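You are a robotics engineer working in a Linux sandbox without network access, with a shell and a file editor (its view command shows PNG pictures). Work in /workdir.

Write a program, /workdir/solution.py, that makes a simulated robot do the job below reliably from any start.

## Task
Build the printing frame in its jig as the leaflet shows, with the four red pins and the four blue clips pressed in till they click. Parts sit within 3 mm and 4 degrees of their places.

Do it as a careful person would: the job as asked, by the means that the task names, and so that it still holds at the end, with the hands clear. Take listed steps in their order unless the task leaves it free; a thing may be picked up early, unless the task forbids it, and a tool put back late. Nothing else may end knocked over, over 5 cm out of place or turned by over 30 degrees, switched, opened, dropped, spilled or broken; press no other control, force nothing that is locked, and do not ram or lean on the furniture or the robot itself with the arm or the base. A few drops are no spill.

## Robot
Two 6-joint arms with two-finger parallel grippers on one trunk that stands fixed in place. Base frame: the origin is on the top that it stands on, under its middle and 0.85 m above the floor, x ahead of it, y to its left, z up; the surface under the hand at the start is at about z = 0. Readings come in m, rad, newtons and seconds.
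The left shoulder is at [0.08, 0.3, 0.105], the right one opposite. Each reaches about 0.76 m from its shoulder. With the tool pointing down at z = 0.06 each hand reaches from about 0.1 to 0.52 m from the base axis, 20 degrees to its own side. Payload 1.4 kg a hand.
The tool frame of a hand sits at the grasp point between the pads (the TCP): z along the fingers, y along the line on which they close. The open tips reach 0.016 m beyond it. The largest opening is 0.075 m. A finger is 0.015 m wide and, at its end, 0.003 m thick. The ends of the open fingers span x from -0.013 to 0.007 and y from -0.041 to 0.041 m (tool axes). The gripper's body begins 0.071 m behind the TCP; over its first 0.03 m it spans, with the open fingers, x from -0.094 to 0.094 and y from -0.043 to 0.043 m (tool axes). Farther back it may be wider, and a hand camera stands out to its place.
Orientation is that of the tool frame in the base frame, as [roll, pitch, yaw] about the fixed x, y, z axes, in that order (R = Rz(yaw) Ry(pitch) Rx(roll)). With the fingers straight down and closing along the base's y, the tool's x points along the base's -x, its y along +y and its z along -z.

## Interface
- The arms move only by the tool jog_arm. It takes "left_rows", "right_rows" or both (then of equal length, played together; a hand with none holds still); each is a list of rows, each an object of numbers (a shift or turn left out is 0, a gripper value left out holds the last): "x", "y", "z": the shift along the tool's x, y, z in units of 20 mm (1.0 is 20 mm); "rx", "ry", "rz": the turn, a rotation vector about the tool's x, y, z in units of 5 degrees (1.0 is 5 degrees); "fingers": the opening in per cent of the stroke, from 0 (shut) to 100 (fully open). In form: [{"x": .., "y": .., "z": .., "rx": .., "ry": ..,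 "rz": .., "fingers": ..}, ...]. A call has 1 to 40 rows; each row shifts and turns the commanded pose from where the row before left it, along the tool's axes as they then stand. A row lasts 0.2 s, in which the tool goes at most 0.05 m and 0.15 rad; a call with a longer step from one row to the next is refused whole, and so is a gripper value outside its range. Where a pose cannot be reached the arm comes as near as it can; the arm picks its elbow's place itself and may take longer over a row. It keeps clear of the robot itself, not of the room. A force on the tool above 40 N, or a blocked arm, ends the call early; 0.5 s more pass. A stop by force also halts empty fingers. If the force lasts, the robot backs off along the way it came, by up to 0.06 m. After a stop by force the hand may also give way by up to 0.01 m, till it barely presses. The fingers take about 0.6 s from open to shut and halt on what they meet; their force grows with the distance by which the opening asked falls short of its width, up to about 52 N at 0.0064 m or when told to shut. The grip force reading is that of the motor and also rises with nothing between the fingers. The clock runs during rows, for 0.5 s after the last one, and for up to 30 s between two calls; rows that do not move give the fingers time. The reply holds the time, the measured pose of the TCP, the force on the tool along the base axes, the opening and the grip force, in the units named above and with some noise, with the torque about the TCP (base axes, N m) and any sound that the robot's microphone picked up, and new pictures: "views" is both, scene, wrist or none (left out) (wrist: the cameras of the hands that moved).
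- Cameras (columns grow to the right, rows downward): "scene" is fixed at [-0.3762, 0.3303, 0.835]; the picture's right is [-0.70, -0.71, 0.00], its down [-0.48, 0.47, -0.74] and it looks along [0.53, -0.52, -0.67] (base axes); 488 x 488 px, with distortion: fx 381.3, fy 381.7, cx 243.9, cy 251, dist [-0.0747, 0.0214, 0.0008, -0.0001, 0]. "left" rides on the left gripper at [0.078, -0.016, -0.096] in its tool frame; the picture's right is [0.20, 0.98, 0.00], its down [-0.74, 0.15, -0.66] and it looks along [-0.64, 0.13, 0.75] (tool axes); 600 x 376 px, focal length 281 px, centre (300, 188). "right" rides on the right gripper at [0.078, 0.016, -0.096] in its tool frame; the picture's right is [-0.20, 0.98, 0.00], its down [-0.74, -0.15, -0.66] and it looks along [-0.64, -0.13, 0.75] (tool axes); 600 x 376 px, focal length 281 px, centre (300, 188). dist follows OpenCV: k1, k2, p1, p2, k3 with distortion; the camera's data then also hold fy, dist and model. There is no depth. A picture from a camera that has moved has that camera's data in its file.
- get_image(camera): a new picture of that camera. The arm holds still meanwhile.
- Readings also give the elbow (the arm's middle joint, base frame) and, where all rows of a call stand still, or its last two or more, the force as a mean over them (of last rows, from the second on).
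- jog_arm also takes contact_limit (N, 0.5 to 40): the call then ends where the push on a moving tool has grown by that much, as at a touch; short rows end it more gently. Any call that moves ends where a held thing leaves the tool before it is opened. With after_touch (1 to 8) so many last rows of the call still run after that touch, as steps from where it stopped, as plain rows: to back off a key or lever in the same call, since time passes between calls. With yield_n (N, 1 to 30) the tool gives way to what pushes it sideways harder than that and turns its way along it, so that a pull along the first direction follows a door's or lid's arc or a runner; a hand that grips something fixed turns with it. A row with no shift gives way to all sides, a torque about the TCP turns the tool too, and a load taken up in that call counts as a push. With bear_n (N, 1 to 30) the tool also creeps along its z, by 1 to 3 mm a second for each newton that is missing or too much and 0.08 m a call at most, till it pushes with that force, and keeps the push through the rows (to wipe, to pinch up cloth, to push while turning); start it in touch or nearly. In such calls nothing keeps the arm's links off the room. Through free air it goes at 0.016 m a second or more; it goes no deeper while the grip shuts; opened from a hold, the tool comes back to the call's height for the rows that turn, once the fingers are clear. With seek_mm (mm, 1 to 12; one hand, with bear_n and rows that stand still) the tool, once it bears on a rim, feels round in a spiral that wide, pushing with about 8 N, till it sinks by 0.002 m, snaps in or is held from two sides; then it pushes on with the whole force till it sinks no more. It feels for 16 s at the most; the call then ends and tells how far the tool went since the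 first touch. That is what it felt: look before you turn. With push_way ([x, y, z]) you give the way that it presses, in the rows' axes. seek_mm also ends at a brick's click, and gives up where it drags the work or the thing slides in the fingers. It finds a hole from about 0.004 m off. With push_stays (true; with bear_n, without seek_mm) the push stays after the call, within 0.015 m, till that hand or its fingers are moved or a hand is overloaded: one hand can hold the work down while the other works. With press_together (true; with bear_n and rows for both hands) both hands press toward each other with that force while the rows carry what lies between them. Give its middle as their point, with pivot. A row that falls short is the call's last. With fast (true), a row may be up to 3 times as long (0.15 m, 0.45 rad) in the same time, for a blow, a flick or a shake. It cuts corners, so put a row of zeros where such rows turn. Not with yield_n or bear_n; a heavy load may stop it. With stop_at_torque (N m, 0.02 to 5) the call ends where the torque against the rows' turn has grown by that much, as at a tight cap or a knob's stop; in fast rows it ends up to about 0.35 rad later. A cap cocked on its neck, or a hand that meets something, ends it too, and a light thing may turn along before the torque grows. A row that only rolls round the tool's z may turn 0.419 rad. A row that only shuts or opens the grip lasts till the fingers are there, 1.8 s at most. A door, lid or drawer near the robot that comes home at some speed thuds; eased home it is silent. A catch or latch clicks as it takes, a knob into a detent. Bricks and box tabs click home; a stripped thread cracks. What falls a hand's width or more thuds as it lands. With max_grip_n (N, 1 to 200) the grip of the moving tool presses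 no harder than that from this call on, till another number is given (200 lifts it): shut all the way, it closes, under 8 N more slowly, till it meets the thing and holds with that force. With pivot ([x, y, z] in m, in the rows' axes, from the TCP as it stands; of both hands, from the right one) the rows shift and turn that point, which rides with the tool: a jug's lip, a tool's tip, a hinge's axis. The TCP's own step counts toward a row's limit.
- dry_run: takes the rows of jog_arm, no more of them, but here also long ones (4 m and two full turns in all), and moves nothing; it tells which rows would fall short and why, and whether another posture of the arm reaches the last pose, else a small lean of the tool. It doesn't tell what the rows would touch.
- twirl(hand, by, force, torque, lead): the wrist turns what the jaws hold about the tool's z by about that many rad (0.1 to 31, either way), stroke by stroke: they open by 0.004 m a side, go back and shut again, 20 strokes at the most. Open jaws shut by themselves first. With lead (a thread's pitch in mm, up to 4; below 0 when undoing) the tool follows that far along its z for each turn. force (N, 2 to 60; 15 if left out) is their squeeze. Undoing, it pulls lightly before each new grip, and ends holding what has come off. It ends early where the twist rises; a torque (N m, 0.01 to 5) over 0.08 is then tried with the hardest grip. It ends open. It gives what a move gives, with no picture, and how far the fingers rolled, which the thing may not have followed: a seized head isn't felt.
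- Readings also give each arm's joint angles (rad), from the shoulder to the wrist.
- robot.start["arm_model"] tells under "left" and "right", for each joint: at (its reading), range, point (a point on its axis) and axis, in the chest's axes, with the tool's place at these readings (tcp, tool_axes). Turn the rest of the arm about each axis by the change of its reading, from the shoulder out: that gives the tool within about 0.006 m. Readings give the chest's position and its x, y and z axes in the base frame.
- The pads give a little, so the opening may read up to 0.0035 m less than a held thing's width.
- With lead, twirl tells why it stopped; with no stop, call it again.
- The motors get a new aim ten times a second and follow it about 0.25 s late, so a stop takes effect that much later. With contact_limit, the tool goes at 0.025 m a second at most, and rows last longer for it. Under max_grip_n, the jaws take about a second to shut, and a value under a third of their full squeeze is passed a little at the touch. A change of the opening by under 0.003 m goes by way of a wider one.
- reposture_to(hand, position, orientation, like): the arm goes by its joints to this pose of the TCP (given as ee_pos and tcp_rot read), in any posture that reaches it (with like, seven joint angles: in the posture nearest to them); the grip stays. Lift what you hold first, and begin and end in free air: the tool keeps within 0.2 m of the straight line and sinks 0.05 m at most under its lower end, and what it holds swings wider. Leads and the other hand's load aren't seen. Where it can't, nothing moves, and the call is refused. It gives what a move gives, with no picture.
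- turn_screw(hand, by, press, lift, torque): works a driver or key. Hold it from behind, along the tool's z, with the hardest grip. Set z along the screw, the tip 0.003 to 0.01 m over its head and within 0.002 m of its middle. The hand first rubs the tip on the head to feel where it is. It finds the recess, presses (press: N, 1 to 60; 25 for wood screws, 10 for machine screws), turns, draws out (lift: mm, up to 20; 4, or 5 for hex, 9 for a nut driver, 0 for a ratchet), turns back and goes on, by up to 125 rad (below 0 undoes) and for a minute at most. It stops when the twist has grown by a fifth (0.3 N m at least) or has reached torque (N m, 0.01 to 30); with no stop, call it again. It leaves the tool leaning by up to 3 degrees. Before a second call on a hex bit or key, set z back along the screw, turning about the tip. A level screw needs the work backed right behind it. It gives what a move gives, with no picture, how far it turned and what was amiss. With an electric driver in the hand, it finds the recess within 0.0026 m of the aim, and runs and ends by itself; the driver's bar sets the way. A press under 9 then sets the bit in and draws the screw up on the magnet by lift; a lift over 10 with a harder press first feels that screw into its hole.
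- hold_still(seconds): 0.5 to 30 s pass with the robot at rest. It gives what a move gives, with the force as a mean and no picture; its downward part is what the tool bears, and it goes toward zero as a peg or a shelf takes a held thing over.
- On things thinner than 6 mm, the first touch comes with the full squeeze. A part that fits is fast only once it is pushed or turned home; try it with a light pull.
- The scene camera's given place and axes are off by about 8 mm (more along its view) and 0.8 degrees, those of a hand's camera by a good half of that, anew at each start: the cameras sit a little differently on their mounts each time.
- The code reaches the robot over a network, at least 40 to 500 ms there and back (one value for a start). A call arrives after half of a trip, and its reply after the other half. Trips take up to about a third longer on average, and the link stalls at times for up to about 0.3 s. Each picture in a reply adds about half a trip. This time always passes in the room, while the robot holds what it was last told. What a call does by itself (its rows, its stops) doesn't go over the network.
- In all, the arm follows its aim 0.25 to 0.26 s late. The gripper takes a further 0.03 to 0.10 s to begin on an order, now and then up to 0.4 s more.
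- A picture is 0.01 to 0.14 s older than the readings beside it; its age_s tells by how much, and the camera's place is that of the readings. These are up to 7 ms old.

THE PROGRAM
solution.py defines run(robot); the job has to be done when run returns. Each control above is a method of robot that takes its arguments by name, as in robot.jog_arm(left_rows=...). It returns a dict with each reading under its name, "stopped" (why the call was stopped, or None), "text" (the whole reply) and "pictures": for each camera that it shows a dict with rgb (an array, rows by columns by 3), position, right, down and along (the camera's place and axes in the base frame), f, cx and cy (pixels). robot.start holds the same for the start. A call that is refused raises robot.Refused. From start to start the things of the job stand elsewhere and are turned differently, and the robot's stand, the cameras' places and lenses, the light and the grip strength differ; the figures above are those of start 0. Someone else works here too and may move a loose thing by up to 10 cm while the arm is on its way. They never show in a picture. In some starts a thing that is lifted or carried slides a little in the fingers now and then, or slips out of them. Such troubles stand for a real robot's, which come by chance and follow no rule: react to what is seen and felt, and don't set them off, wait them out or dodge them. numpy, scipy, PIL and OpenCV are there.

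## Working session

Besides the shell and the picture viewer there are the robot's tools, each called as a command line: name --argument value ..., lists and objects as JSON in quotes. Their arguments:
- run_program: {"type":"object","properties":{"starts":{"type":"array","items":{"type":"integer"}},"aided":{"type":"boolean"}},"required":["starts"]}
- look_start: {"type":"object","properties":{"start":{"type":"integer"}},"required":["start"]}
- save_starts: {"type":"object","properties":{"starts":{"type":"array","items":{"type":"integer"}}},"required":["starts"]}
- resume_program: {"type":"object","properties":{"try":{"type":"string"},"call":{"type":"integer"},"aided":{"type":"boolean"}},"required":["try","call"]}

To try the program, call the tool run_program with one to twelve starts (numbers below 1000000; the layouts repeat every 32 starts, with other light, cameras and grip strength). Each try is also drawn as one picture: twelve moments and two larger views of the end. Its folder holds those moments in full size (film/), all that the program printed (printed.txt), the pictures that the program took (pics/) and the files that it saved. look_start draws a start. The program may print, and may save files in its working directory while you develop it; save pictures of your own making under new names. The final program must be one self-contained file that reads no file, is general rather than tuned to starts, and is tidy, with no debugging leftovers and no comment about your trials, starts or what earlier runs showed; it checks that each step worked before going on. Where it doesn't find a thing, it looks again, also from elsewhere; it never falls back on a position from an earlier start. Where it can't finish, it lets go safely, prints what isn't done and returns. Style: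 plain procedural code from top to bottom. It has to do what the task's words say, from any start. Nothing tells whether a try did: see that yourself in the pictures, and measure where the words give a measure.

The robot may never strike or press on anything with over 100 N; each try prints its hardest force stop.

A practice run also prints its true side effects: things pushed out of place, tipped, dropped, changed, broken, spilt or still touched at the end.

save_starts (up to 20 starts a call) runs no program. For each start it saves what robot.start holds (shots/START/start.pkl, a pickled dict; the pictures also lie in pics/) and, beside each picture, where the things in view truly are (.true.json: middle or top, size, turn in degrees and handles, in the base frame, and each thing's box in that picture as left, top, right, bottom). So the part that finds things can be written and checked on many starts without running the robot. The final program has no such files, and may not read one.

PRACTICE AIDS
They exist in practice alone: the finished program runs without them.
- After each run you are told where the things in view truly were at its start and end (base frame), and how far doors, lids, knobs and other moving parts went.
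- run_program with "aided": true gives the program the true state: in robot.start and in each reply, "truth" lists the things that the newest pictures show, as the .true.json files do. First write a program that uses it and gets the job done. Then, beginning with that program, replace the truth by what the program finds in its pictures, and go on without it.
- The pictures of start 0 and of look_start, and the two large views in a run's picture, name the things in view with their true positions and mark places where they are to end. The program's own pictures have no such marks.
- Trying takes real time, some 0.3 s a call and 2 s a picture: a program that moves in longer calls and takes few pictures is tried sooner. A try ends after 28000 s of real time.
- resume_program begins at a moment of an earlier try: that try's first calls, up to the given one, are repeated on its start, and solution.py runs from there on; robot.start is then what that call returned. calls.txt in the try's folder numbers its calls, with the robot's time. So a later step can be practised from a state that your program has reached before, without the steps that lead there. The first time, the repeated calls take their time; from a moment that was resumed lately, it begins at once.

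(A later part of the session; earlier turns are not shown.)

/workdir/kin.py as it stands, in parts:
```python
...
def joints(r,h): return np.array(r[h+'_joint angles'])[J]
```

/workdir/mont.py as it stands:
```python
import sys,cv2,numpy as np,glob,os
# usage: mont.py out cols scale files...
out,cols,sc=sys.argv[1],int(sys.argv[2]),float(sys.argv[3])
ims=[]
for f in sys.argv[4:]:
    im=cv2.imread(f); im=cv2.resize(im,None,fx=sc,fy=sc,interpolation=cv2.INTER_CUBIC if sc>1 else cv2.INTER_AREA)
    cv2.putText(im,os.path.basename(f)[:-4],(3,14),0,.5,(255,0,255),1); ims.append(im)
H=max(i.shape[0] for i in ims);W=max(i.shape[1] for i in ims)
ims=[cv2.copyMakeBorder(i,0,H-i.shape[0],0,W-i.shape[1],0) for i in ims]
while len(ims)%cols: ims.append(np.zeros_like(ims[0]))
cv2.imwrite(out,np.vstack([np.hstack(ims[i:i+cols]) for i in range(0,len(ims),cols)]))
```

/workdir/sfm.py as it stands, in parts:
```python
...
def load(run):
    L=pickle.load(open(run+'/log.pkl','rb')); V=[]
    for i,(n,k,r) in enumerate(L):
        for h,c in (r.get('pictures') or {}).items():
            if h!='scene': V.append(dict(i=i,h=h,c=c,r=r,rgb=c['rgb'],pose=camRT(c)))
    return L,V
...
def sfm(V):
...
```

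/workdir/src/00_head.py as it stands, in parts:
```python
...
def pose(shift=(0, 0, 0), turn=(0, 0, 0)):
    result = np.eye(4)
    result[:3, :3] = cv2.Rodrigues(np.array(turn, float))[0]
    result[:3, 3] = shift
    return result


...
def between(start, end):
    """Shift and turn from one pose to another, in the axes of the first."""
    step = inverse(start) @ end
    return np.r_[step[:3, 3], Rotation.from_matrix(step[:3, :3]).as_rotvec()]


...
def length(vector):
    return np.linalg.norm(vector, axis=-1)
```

```bash
cd /workdir; cat errm2.py; cat solution.py; cat sfm.py | head -40; cat runs/006_start1/calls.txt | head; python3 - <<'E'
import pickle
L=pickle.load(open('runs/006_start1/log.pkl','rb'))
r=L[3][2]; print(r.keys()); print(r['text']); 
for k,v in r['pictures'].items(): print(k,{a:(b if a!='rgb' else b.shape) for a,b in v.items()})
print(L[0][2]['arm_model'])
print(L[0][2].get('truth')[:3])
E
```

```text
from errm import *
import functools
def fkall(arm,q):
    R=np.eye(3);t=np.zeros(3);A=[];P=[]
    for i in range(6):
        A.append(R@arm.ax[i]);P.append(R@arm.pt[i]+t)
        Ri=rot(arm.ax[i]*(q[i]-arm.at[i])); t=t+R@(arm.pt[i]-Ri@arm.pt[i]); R=R@Ri
    return np.array(A),np.array(P),R@arm.p+t,R@arm.R
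def grav(arm,q):
    A,P,p,R=fkall(arm,q)
    ms=[(1,1.4,(P[1]+P[2])/2),(2,1.0,(P[2]+P[3])/2),(3,.4,P[4]),(4,.4,P[5]),(5,.6,p+R@[-.035,0,-.09])]
    return np.array([sum(A[j]@np.cross(c-P[j],[0,0,-9.81*m]) for k,m,c in ms if k>=j) for j in range(6)])
def data(run):
    L,V,S=prep(run); out={}
    for h in('right','left'):
        arm=Arm(L[0][2],h); D=[]; qp=None; sg=np.zeros(6)
        for i,v in enumerate(V):
            if v['h']!=h: continue
            p,R=pose(v['r'],h); q,_=arm.ik(p,R,joints(v['r'],h))
            if qp is not None: sg=np.clip(sg+(q-qp)/.01,-1,1)
            qp=q
            if S['cnt'][i]>60:
                pc,Rc=v['pose']; A,P,_,_=fkall(arm,q)
                D.append(dict(q=q,sg=sg.copy(),p=p,R=R,pc=pc,Rc=Rc,P=S['P'][i],Rt=S['R'][i],A=A,Pj=P,g=grav(arm,q)))
        out[h]=(arm,D)
    return out
def fit(arm,D,terms,show=False):
    N=dict(sim=7,off=6,mount=6,grav=6,back=6,geo=36,sin=12)
    sig=dict(sim=[.05]*7,off=[.05]*6,mount=[.004]*3+[.008]*3,grav=[.02]*6,back=[.01]*6,geo=([.003]*3+[.01]*3)*6,sin=[.01]*12)
    names=['sim','off']+terms; idx=np.cumsum([0]+[N[n] for n in names]); sg=np.concatenate([sig[n] for n in names])
    def res(x):
        X={n:x[a:b] for n,a,b in zip(names,idx,idx[1:])}; E=[]; Rs=rot(X['sim'][3:6])
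        for d in D:
            q=d['q']+X['off']+X.get('grav',0)*d['g']+X.get('back',0)*d['sg']
            if 'sin' in X: q=q+X['sin'][:6]*np.sin(d['q'])+X['sin'][6:]*np.cos(d['q'])
            p,R=arm.fk(q)
            if 'geo' in X:
                p0=p
                for j in range(6):
                    Rj=rot(d['A'][j]*0) 
                    B=np.array([d['A'][j],np.cross(d['A'][j],d['A'][(j+1)%6] if j in(0,3,4) else d['Pj'][(j+1)%6]-d['Pj'][j] if j<5 else d['R'][:,0])]); B[1]/=np.linalg.norm(B[1]); B=np.vstack([B,np.cross(B[0],B[1])]).T
                    g=X['geo'][6*j:6*j+6]; w=B@g[3:]; p=p+B@g[:3]+np.cross(w,p0-d['Pj'][j]); R=rot(w)@R
            m=X.get('mount',np.zeros(6))
            pc=p+R@(d['R'].T@(d['pc']-d['p'])+m[:3]); Rc=R@rot(m[3:])@d['R'].T@d['Rc']
            P=Rs@(d['P']-[.3,0,0])*(1+X['sim'][6])+X['sim'][:3]+[.3,0,0]
            E.append(np.r_[P-pc,rvec(Rs@d['Rt']@Rc.T)])
        return np.array(E)
    r=least_squares(lambda x:np.r_[(res(x)/([.0007]*3+[.002]*3)).ravel(),x/sg],np.zeros(idx[-1]),max_nfev=6)
    E=res(r.x); print('  ',terms,(E.std(0)*1000).round(2))
    if show:
        for n,a,b in zip(names,idx,idx[1:]): print('       ',n,(r.x[a:b]*1000).round(1))
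    return E
if __name__=='__main__':
  for run in sys.argv[1:]:
    for h,(arm,D) in data(run).items():
        print(h,len(D))
        fit(arm,D,['mount']); fit(arm,D,['mount','grav']); fit(arm,D,['mount','back']); fit(arm,D,['mount','grav','back'],True)
import sys; sys.path.insert(0,'/workdir')
from dev import *
def run(robot):
    d=D(robot); rng=np.random.default_rng(1)
    for h,ys,y0 in(('right',np.r_[np.linspace(-.62,0,30),np.linspace(0,-.62,25)],-.3),('left',np.r_[np.linspace(.25,-.15,20),np.linspace(-.15,.25,15)],.3)):
        for y in ys:
            while 1:
                p=[rng.uniform(.15,.46),y+rng.uniform(-.03,.03),rng.uniform(.1,.17)]
                if np.hypot(p[0]-.06,p[1]-y0)<.18 or np.hypot(p[0],p[1])<.25: continue
                az=np.degrees(np.arctan2(p[1]-y0,p[0]-.06))
                R=down(az,rng.uniform(-15,20),rng.uniform(-12,12))@rot([0,0,rng.uniform(-1.2,1.2)])
                q=d.sol(h,p,R)
                if q is not None: break
            d.jmove(h,q)
        if h=='right': d.jmove(h,d.sol(h,[.25,-.55,.13],down(-40,0)),f=0)
        else: d.jmove(h,d.sol(h,[.3,.15,.13],down(0,0)),f=0)
    d.save()
import sys,pickle,cv2,numpy as np,scipy.sparse as sp,scipy.sparse.linalg as spl
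from kin import *
np.set_printoptions(precision=4,suppress=True,linewidth=170)
def camRT(c):
    R=np.array([c['right'],c['down'],c['along']]).T
    return np.array(c['position']),Rot.from_matrix(R).as_matrix()
def load(run):
    L=pickle.load(open(run+'/log.pkl','rb')); V=[]
    for i,(n,k,r) in enumerate(L):
        for h,c in (r.get('pictures') or {}).items():
            if h!='scene': V.append(dict(i=i,h=h,c=c,r=r,rgb=c['rgb'],pose=camRT(c)))
    return L,V
F=280.9;C=np.array([300.,188.])
def sfm(V):
    masks={}
    for h in('left','right'):
        g=[cv2.cvtColor(v['rgb'],cv2.COLOR_RGB2GRAY) for v in V if v['h']==h and v['r'][h+'_finger_gap']>.07]
        if not g: continue
        m=np.zeros((376,600),np.uint8)
        P=np.array([[75,376],[75,340],[120,275],[212,158],[232,158],[245,305],[300,310],[400,330],[365,130],[385,130],[540,270],[500,376]])
        if h=='left': P[:,0]=600-P[:,0]
        cv2.fillPoly(m,[P],1); masks[h]=255*(1-cv2.dilate(m,np.ones((15,15))))
    sift=cv2.SIFT_create(1500,contrastThreshold=.015)
    for v in V:
        g=cv2.cvtColor(v['rgb'],cv2.COLOR_RGB2GRAY)
        m=masks[v['h']].copy()
        if v['r'][v['h']+'_finger_gap']<.07: m[120:,150:450]=0
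        k,d=sift.detectAndCompute(g,m); v['uv']=np.array([a.pt for a in k])-.25+.5; v['d']=np.sqrt(d/d.sum(1,keepdims=True))
        p,R=v['pose']; v['ray']=np.c_[(v['uv']-C)/F,np.ones(len(k))]@R.T
        t=-p[2]/np.minimum(v['ray'][:,2],-1e-3); v['g']=p+v['ray']*t[:,None]; v['t']=t
    off=np.cumsum([0]+[len(v['uv']) for v in V]); par=np.arange(off[-1])
    def find(a):
        while par[a]!=a: par[a]=par[par[a]]; a=par[a]
        return a
    for i,a in enumerate(V):
        for j in range(i):
            b=V[j]; S=a['d']@b['d'].T
            S[np.linalg.norm(a['g'][:,None,:2]-b['g'][None,:,:2],axis=2)>.12]=0
            S[a['t']>.6]=0;S[:,b['t']>.6]=0
            k=S.argmax(1); s1=S.max(1); S2=S.copy(); S2[np.arange(len(k)),k]=0; s2=S2.max(1)
1 2.6 s jog_arm
2 7.0 s jog_arm
3 8.7 s jog_arm
4 12.0 s jog_arm
5 15.6 s jog_arm
6 18.1 s jog_arm
7 21.4 s jog_arm
8 24.1 s jog_arm
9 26.0 s jog_arm
10 29.1 s jog_arm
dict_keys(['stopped', 'text', 't', 'left_ee_pos', 'left_tcp_rot', 'left_force', 'left_mean force', 'left_torque', 'left_finger_gap', 'left_finger_force', 'left_joint angles', 'left_elbow', 'right_ee_pos', 'right_tcp_rot', 'right_force', 'right_mean force', 'right_torque', 'right_finger_gap', 'right_finger_force', 'right_joint angles', 'right_elbow', "right joints allow a turn about the tool's z of", 'chest position', 'chest axes', 'truth', 'pictures'])
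t: 8.7
left_ee_pos: [0.3988, 0.2922, 0.12]
left_tcp_rot: [-3.122, 0.0, -3.136]
left_force: [0.0, 0.8, 0.3]
left_mean force: [0.2, -0.33, 0.14]
left_torque: [0.0, 0.0, -0.01]
left_finger_gap: 0.0751
left_finger_force: 0.1
left_joint angles: [0.012, 0.435, 0.0, 1.314, 1.393, 1.552, 0.017]
left_elbow: [0.191, 0.2981, 0.3442]
right_ee_pos: [0.1624, -0.5744, 0.1295]
right_tcp_rot: [2.965, 0.091, 1.067]
right_force: [1.6, -2.5, 1.7]
right_mean force: [1.12, -2.07, 1.38]
right_torque: [0.05, 0.06, -0.01]
right_finger_gap: 0.0751
right_finger_force: 0.0
right_joint angles: [-1.354, 0.024, 0.0, 1.785, 1.147, 1.497, 0.721]
right_elbow: [0.0657, -0.326, 0.3691]
right joints allow a turn about the tool's z of: [1.396, -2.967]
chest position: [0.0002, -0.0, 0.1051]
chest axes: [[1.0, 0.0, 0.0], [0.0, 1.0, 0.0], [0.0, 0.0, 1.0]]
right {'position': array([ 0.2039, -0.4981,  0.2186]), 'right': array([ 0.7544, -0.6281,  0.1908]), 'down': array([-0.5611, -0.466 ,  0.6842]), 'along': array([-0.3408, -0.6231, -0.7039]), 'f': 280.9, 'cx': 300.0, 'cy': 188.0, 'age_s': 0.033, 'rgb': (376, 600, 3)}
{'left': {'at': [0.01117, 0.43459, 0.0, 1.31371, 1.39347, 1.55212, 0.0171], 'range': [[-2.58309, 3.01942], [-1.53589, 2.05949], [0.0, 0.0], [0.03491, 3.05433], [-1.53589, 1.53589], [0.03491, 3.10669], [-2.05949, 2.05949]], 'point': [[0.06, 0.3, -0.0409], [0.08, 0.2998, 0.0], [0.08, 0.2998, 0.0], [0.1912, 0.2985, 0.2395], [0.4429, 0.2957, 0.2553], [0.4824, 0.2953, 0.1813], [0.4429, 0.2951, 0.146]], 'axis': [[0.0, 0.0, -1.0], [0.0112, 0.9999, 0.0], [0.0, 0.0, 0.0], [0.0112, 0.9999, 0.0], [0.0112, 0.9999, 0.0], [0.9999, -0.0112, -0.0003], [0.0005, 0.0187, 0.9998]], 'slides': [False, False, False, False, False, False, False], 'tcp': [0.3988, 0.2924, 0.015], 'tool_axes': [[-1.0, -0.006, 0.0006], [-0.006,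 0.9998, -0.0187], [-0.0005, -0.0187, -0.9998]]}, 'right': {'at': [-1.08717, 0.39514, 0.0, 1.38684, 1.37811, 1.57481, -1.06779], 'range': [[-2.58309, 3.01942], [-1.53589, 2.05949], [0.0, 0.0], [0.03491, 3.05433], [-1.53589, 1.53589], [0.03491, 3.10669], [-2.05949, 2.05949]], 'point': [[0.06, -0.3, -0.0409], [0.0693, -0.3177, 0.0], [0.0693, -0.3177, 0.0], [0.1166, -0.4077, 0.2437], [0.2338, -0.6309, 0.251], [0.2515, -0.6646, 0.1763], [0.2327, -0.6292, 0.1418]], 'axis': [[0.0, 0.0, 1.0], [0.8853, 0.465, 0.0], [0.0, 0.0, 0.0], [0.8853, 0.465, 0.0], [0.8853, 0.465, 0.0], [-0.4649, 0.8852, 0.0185], [-0.0121, 0.0145, -0.9998]], 'slides': [False, False, False, False, False, False, False], 'tcp': [0.1871, -0.6264, 0.0113], 'tool_axes': [[-0.9997, 0.0193, 0.0124], [0.0194, 0.9997, 0.0142], [-0.0121, 0.0145, -0.9998]]}}
[{'name': 'long frame bar', 'centre': [0.197, -0.364, 0.024], 'size': [0.26, 0.03, 0.032], 'yaw': -93.0, 'tilt': 0, 'foot_top_z': [0.008, 0.04]}, {'name': 'short frame bar', 'centre': [0.405, -0.269, 0.02], 'size': [0.2, 0.03, 0.024], 'yaw': 177.0, 'tilt': 0, 'foot_top_z': [0.008, 0.032]}, {'name': 'long frame bar', 'centre': [0.248, -0.366, 0.024], 'size': [0.26, 0.03, 0.032], 'yaw': 87.0, 'tilt': 0, 'foot_top_z': [0.008, 0.04]}]
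```

View /workdir/start0/pics/000_scene.png

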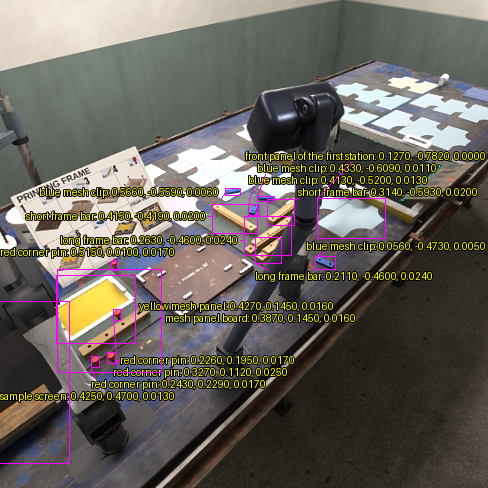

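```bash
cd /workdir; export OMP_NUM_THREADS=1; ls runs/006_start1/pics | head -8; python3 mont.py v/a.png 3 1 $(ls runs/006_start1/pics/*right*.png | sed -n '8p;14p;24p;28p;31p;55p') $(ls runs/006_start1/pics/*left*.png | sed -n '3p;6p;34p'); cat lay2.py; ls v
```

```text
000_left.json
000_left.png
000_right.json
000_right.png
000_scene.json
000_scene.png
001_right.json
001_right.png
import json,pickle,numpy as np,collections
import cv2
ims=[]
col={'long frame bar':(60,150,220),'short frame bar':(100,200,240),'yellow mesh panel':(0,255,255),'red corner pin':(0,0,255),'blue mesh clip':(255,80,0),'mesh panel board':(90,120,90),'frame bar board':(90,120,90),'frame jig':(60,60,130),'sample screen':(50,50,50),'printing frame leaflet':(200,200,200),'small squeegee':(0,100,150)}
S=280
for i in range(32):
    im=np.full((240,400,3),255,np.uint8)
    P=lambda x,y:(int((0.55-y)*S),int((0.75-x)*S))
    t=json.load(open(f'shots/{i}/pics/000_scene.true.json'))['things']
    s=pickle.load(open(f'shots/{i}/start.pkl','rb'))
    for x in t:
        if 'size' not in x: continue
        c=np.array(x['centre'][:2]);a=np.radians(x['yaw']);u=np.array([np.cos(a),np.sin(a)]);v=np.array([-u[1],u[0]])
        pts=np.array([P(*(c+u*p*x['size'][0]/2+v*q*x['size'][1]/2)) for p,q in((1,1),(1,-1),(-1,-1),(-1,1))])
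        if 'board' in x['name'] or 'sample' in x['name']: cv2.polylines(im,[pts],True,col[x['name']])
        else: cv2.fillPoly(im,[pts],col[x['name']])
    for h,y in(('left',.3),('right',-.3)):
        cv2.circle(im,P(.06,y),10,(0,0,0),1); cv2.drawMarker(im,P(*s[h+'_ee_pos'][:2]),(0,0,0),0,8)
    cv2.circle(im,P(0,0),10,(0,0,0),1)
    cv2.putText(im,str(i),(5,20),0,.6,(0,0,0)); cv2.rectangle(im,(0,0),(399,239),(0,0,0))
    ims.append(im)
    print(i,s['pictures']['scene']['position'],s['pictures']['scene']['f'],s['pictures']['left']['f'],s['pictures']['right']['f'],s['left_ee_pos'],s['right_ee_pos'])
cv2.imwrite('v/a.png',np.vstack([np.hstack(ims[r*4:r*4+4]) for r in range(8)]))
a.png
b.png
```

View /workdir/v/a.png

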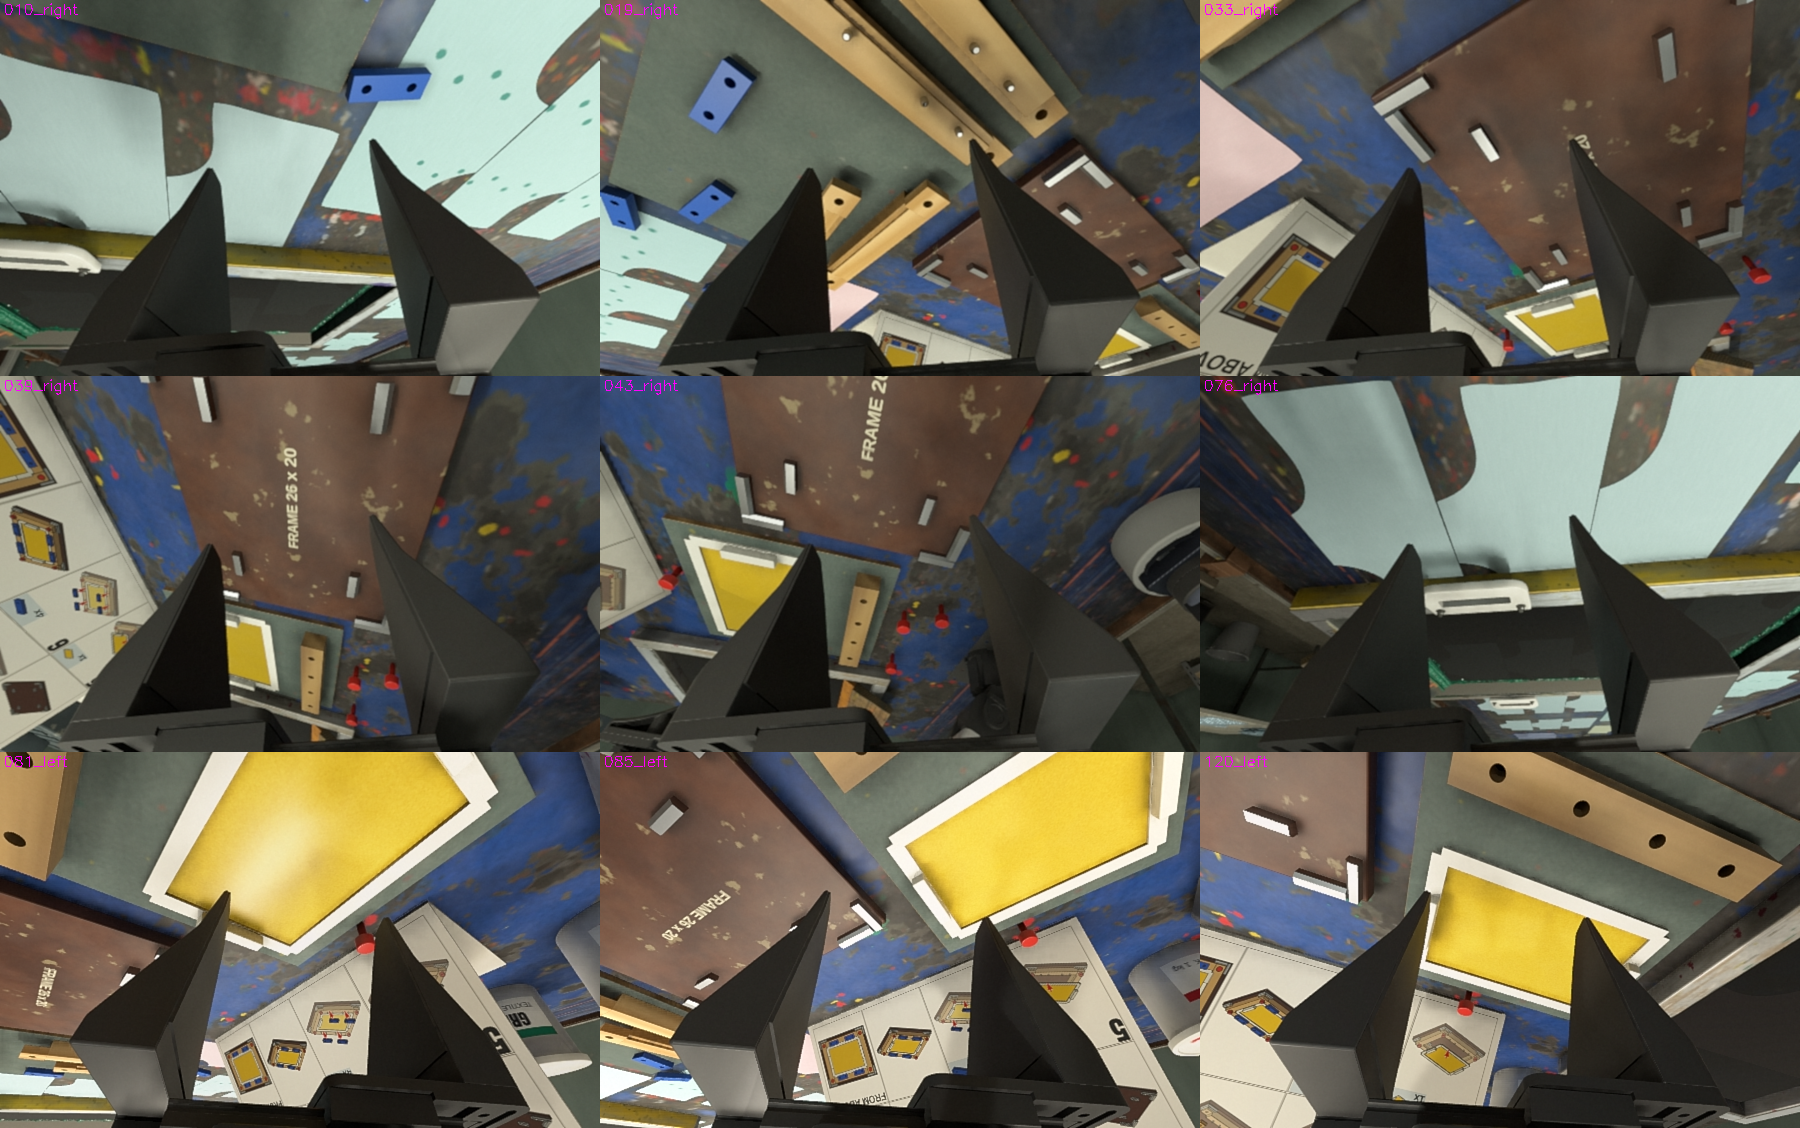

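```bash
cd /workdir; export OMP_NUM_THREADS=1; cat > src/20_arms.py <<'E'
# ---------------------------------------------------------------- the arms' geometry

JOINT_RANGE = np.array([(-2.5, -1.5, 0.25, -1.535, 0.3, -2.059), (2.5, 2.0, 3.0, 1.535, 2.84, 2.059)])
JOINT_AXES = np.array([(0, 0, 1), (0, 1, 0), (0, 1, 0), (0, 1, 0), (-1, 0, 0), (0, 0, 1)])
FOOT, SHOULDER, UPPER_ARM, FOREARM = (0.06, 0.3), (0.02, 0, 0.105), 0.264, (-0.06, 0, 0.245)
WRIST, TCP, HAND_WEIGHT_AT = 0.074, (0.044, 0, 0.1663), (-0.035, 0, -0.09)


def links(arm, joints):
    """The frame of each joint and, last, of the tool, in an arm without errors."""
    shifts = [(FOOT[0], FOOT[1] * arm.side, 0), SHOULDER, (0, 0, UPPER_ARM), FOREARM, (0, 0, WRIST), (0, 0, 0)]
    turns = JOINT_AXES * (joints - (0, 0, 0, 0, np.pi / 2, 0))[:, None]
    return np.array(list(itertools.accumulate([*map(pose, shifts, turns), pose(TCP)], np.matmul)))


def jacobian(frames, point):
    axes = np.einsum("jab,jb->ja", frames[:6, :3, :3], JOINT_AXES)
    return np.vstack([np.cross(axes, point - frames[:6, :3, 3]).T, axes.T])


def plain_joints(arm, tool):
    """Joint angles of an arm without errors for one or many tool poses; nan out of reach."""
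    wrist = tool[..., :3, 3] - tool[..., :3, :3] @ TCP - (FOOT[0], FOOT[1] * arm.side, 0)
    swing = np.arctan2(wrist[..., 1], wrist[..., 0])
    cos, sin = np.cos(swing)[..., None], np.sin(swing)[..., None]
    outward, sideways = cos * tool[..., 0, :3] + sin * tool[..., 1, :3], cos * tool[..., 1, :3] - sin * tool[..., 0, :3]
    pitch = np.arctan2(outward[..., 2], tool[..., 2, 2]) % (2 * np.pi)
    out = length(wrist[..., :2]) - SHOULDER[0] - WRIST * np.sin(pitch)
    up = wrist[..., 2] - SHOULDER[2] - WRIST * np.cos(pitch)
    forearm = length(FOREARM)
    with np.errstate(invalid="ignore"):
        bend = np.arccos((out ** 2 + up ** 2 - UPPER_ARM ** 2 - forearm ** 2) / (2 * UPPER_ARM * forearm))
    shoulder = np.arctan2(out, up) - np.arctan2(forearm * np.sin(bend), UPPER_ARM + forearm * np.cos(bend))
    elbow = bend - np.arctan2(FOREARM[0], FOREARM[2])
    return np.stack([swing, shoulder, elbow, pitch - shoulder - elbow,
                     np.arccos(np.clip(-sideways[..., 2], -1, 1)),
                     np.arctan2(sideways[..., 0], sideways[..., 1])], axis=-1)
E
cat > t2.py <<'E'
from dbg import *
import sfm,kin
L,V=sfm.load('runs/006_start1')
for h,side in(('left',1),('right',-1)):
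    arm=SimpleNamespace(side=side); E=[];M=[];Q=[]
    for v in V:
        if v['h']!=h: continue
        p,R=kin.pose(v['r'],h); T=np.eye(4);T[:3,:3]=R;T[:3,3]=p
        q=kin.joints(v['r'],h)*[-side,1,1,1,1,-side]
        E.append(between(T,links(arm,q)[-1])); q2=plain_joints(arm,T); Q.append(np.r_[q2-q,np.abs(between(T,links(arm,q2)[-1])).max()])
        C=np.eye(4);C[:3,3],C[:3,:3]=v['pose']; M.append(between(T,C))
    for A in(E,Q,M): A=np.array(A)*1000; print(h,A.mean(0),A.std(0))
# idle-arm noise
A=np.array([np.r_[r['left_ee_pos'],r['left_tcp_rot'],r['left_joint angles']] for n,k,r in L[2:40]]); print(A.std(0)*1000)
E
python3 t2.py; cat errm.py | head -20
```

```text
left [ 0.0134  0.0471  0.0435 -0.0448  0.0349 -0.3707] [0.2122 0.2341 0.26   1.0311 0.9871 0.7907]
left [-0.1529  0.1234 -0.3589  0.2675  0.0127  0.2389  0.    ] [0.5819 1.0279 1.3566 1.2964 0.7882 0.7714 0.    ]
left [  78.2691  -16.4112  -96.2139 -599.8381 -488.2562 1301.8502] [0.1962 0.2093 0.1434 1.0763 0.7579 0.612 ]
right [ -0.8013   3.3197  -3.0763 -19.9338  -3.647   -0.1033] [ 18.1303  27.0266   5.3516 164.3449 110.182    0.9831]
right [ -0.1267   0.1571  -0.364    0.3033 -24.8614  -0.0237   0.    ] [  0.7687   1.0266   1.3757   1.127  197.3221   0.8872   0.    ]
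right [  78.1834   16.0847  -95.4237 -515.0609 -632.6728 1688.2321] [0.2081 0.2507 0.1711 1.0658 0.9277 0.7342]
[0.     0.054  0.     0.     0.     0.     0.5393 0.     0.     0.     0.     0.     0.    ]
import sys,pickle,numpy as np
from sfm import *
from scipy.optimize import least_squares
def prep(run):
    L,V=load(run); S=pickle.load(open(run+'/sfm.pkl','rb'))
    X=S['X']; rng=np.random.default_rng(0); best=0
    for it in range(3000):
        a=X[rng.choice(len(X),3,replace=False)]; n=np.cross(a[1]-a[0],a[2]-a[0]); n/=np.linalg.norm(n)+1e-12
        if abs(n[2])<.98: continue
        m=np.abs((X-a[0])@n)<.001
        if m.sum()>best: best=m.sum(); M=m
    for it in range(3):
        c=X[M].mean(0); n=np.linalg.svd(X[M]-c,full_matrices=False)[2][2]; n*=np.sign(n[2]); M=np.abs((X-c)@n)<.001
    Q=rot(np.cross(n,[0,0,1])); f=lambda Y:(Y-c)@Q.T+[c[0],c[1],0]
    S['X']=f(X);S['P']=f(S['P']);S['R']=Q@S['R']
    print(run,'plane',n,M.sum(),np.histogram(S['X'][:,2],bins=np.arange(-.003,.03,.001))[0])
    return L,V,S
if __name__=='__main__':
  for run in sys.argv[1:]:
    L,V,S=prep(run)
```

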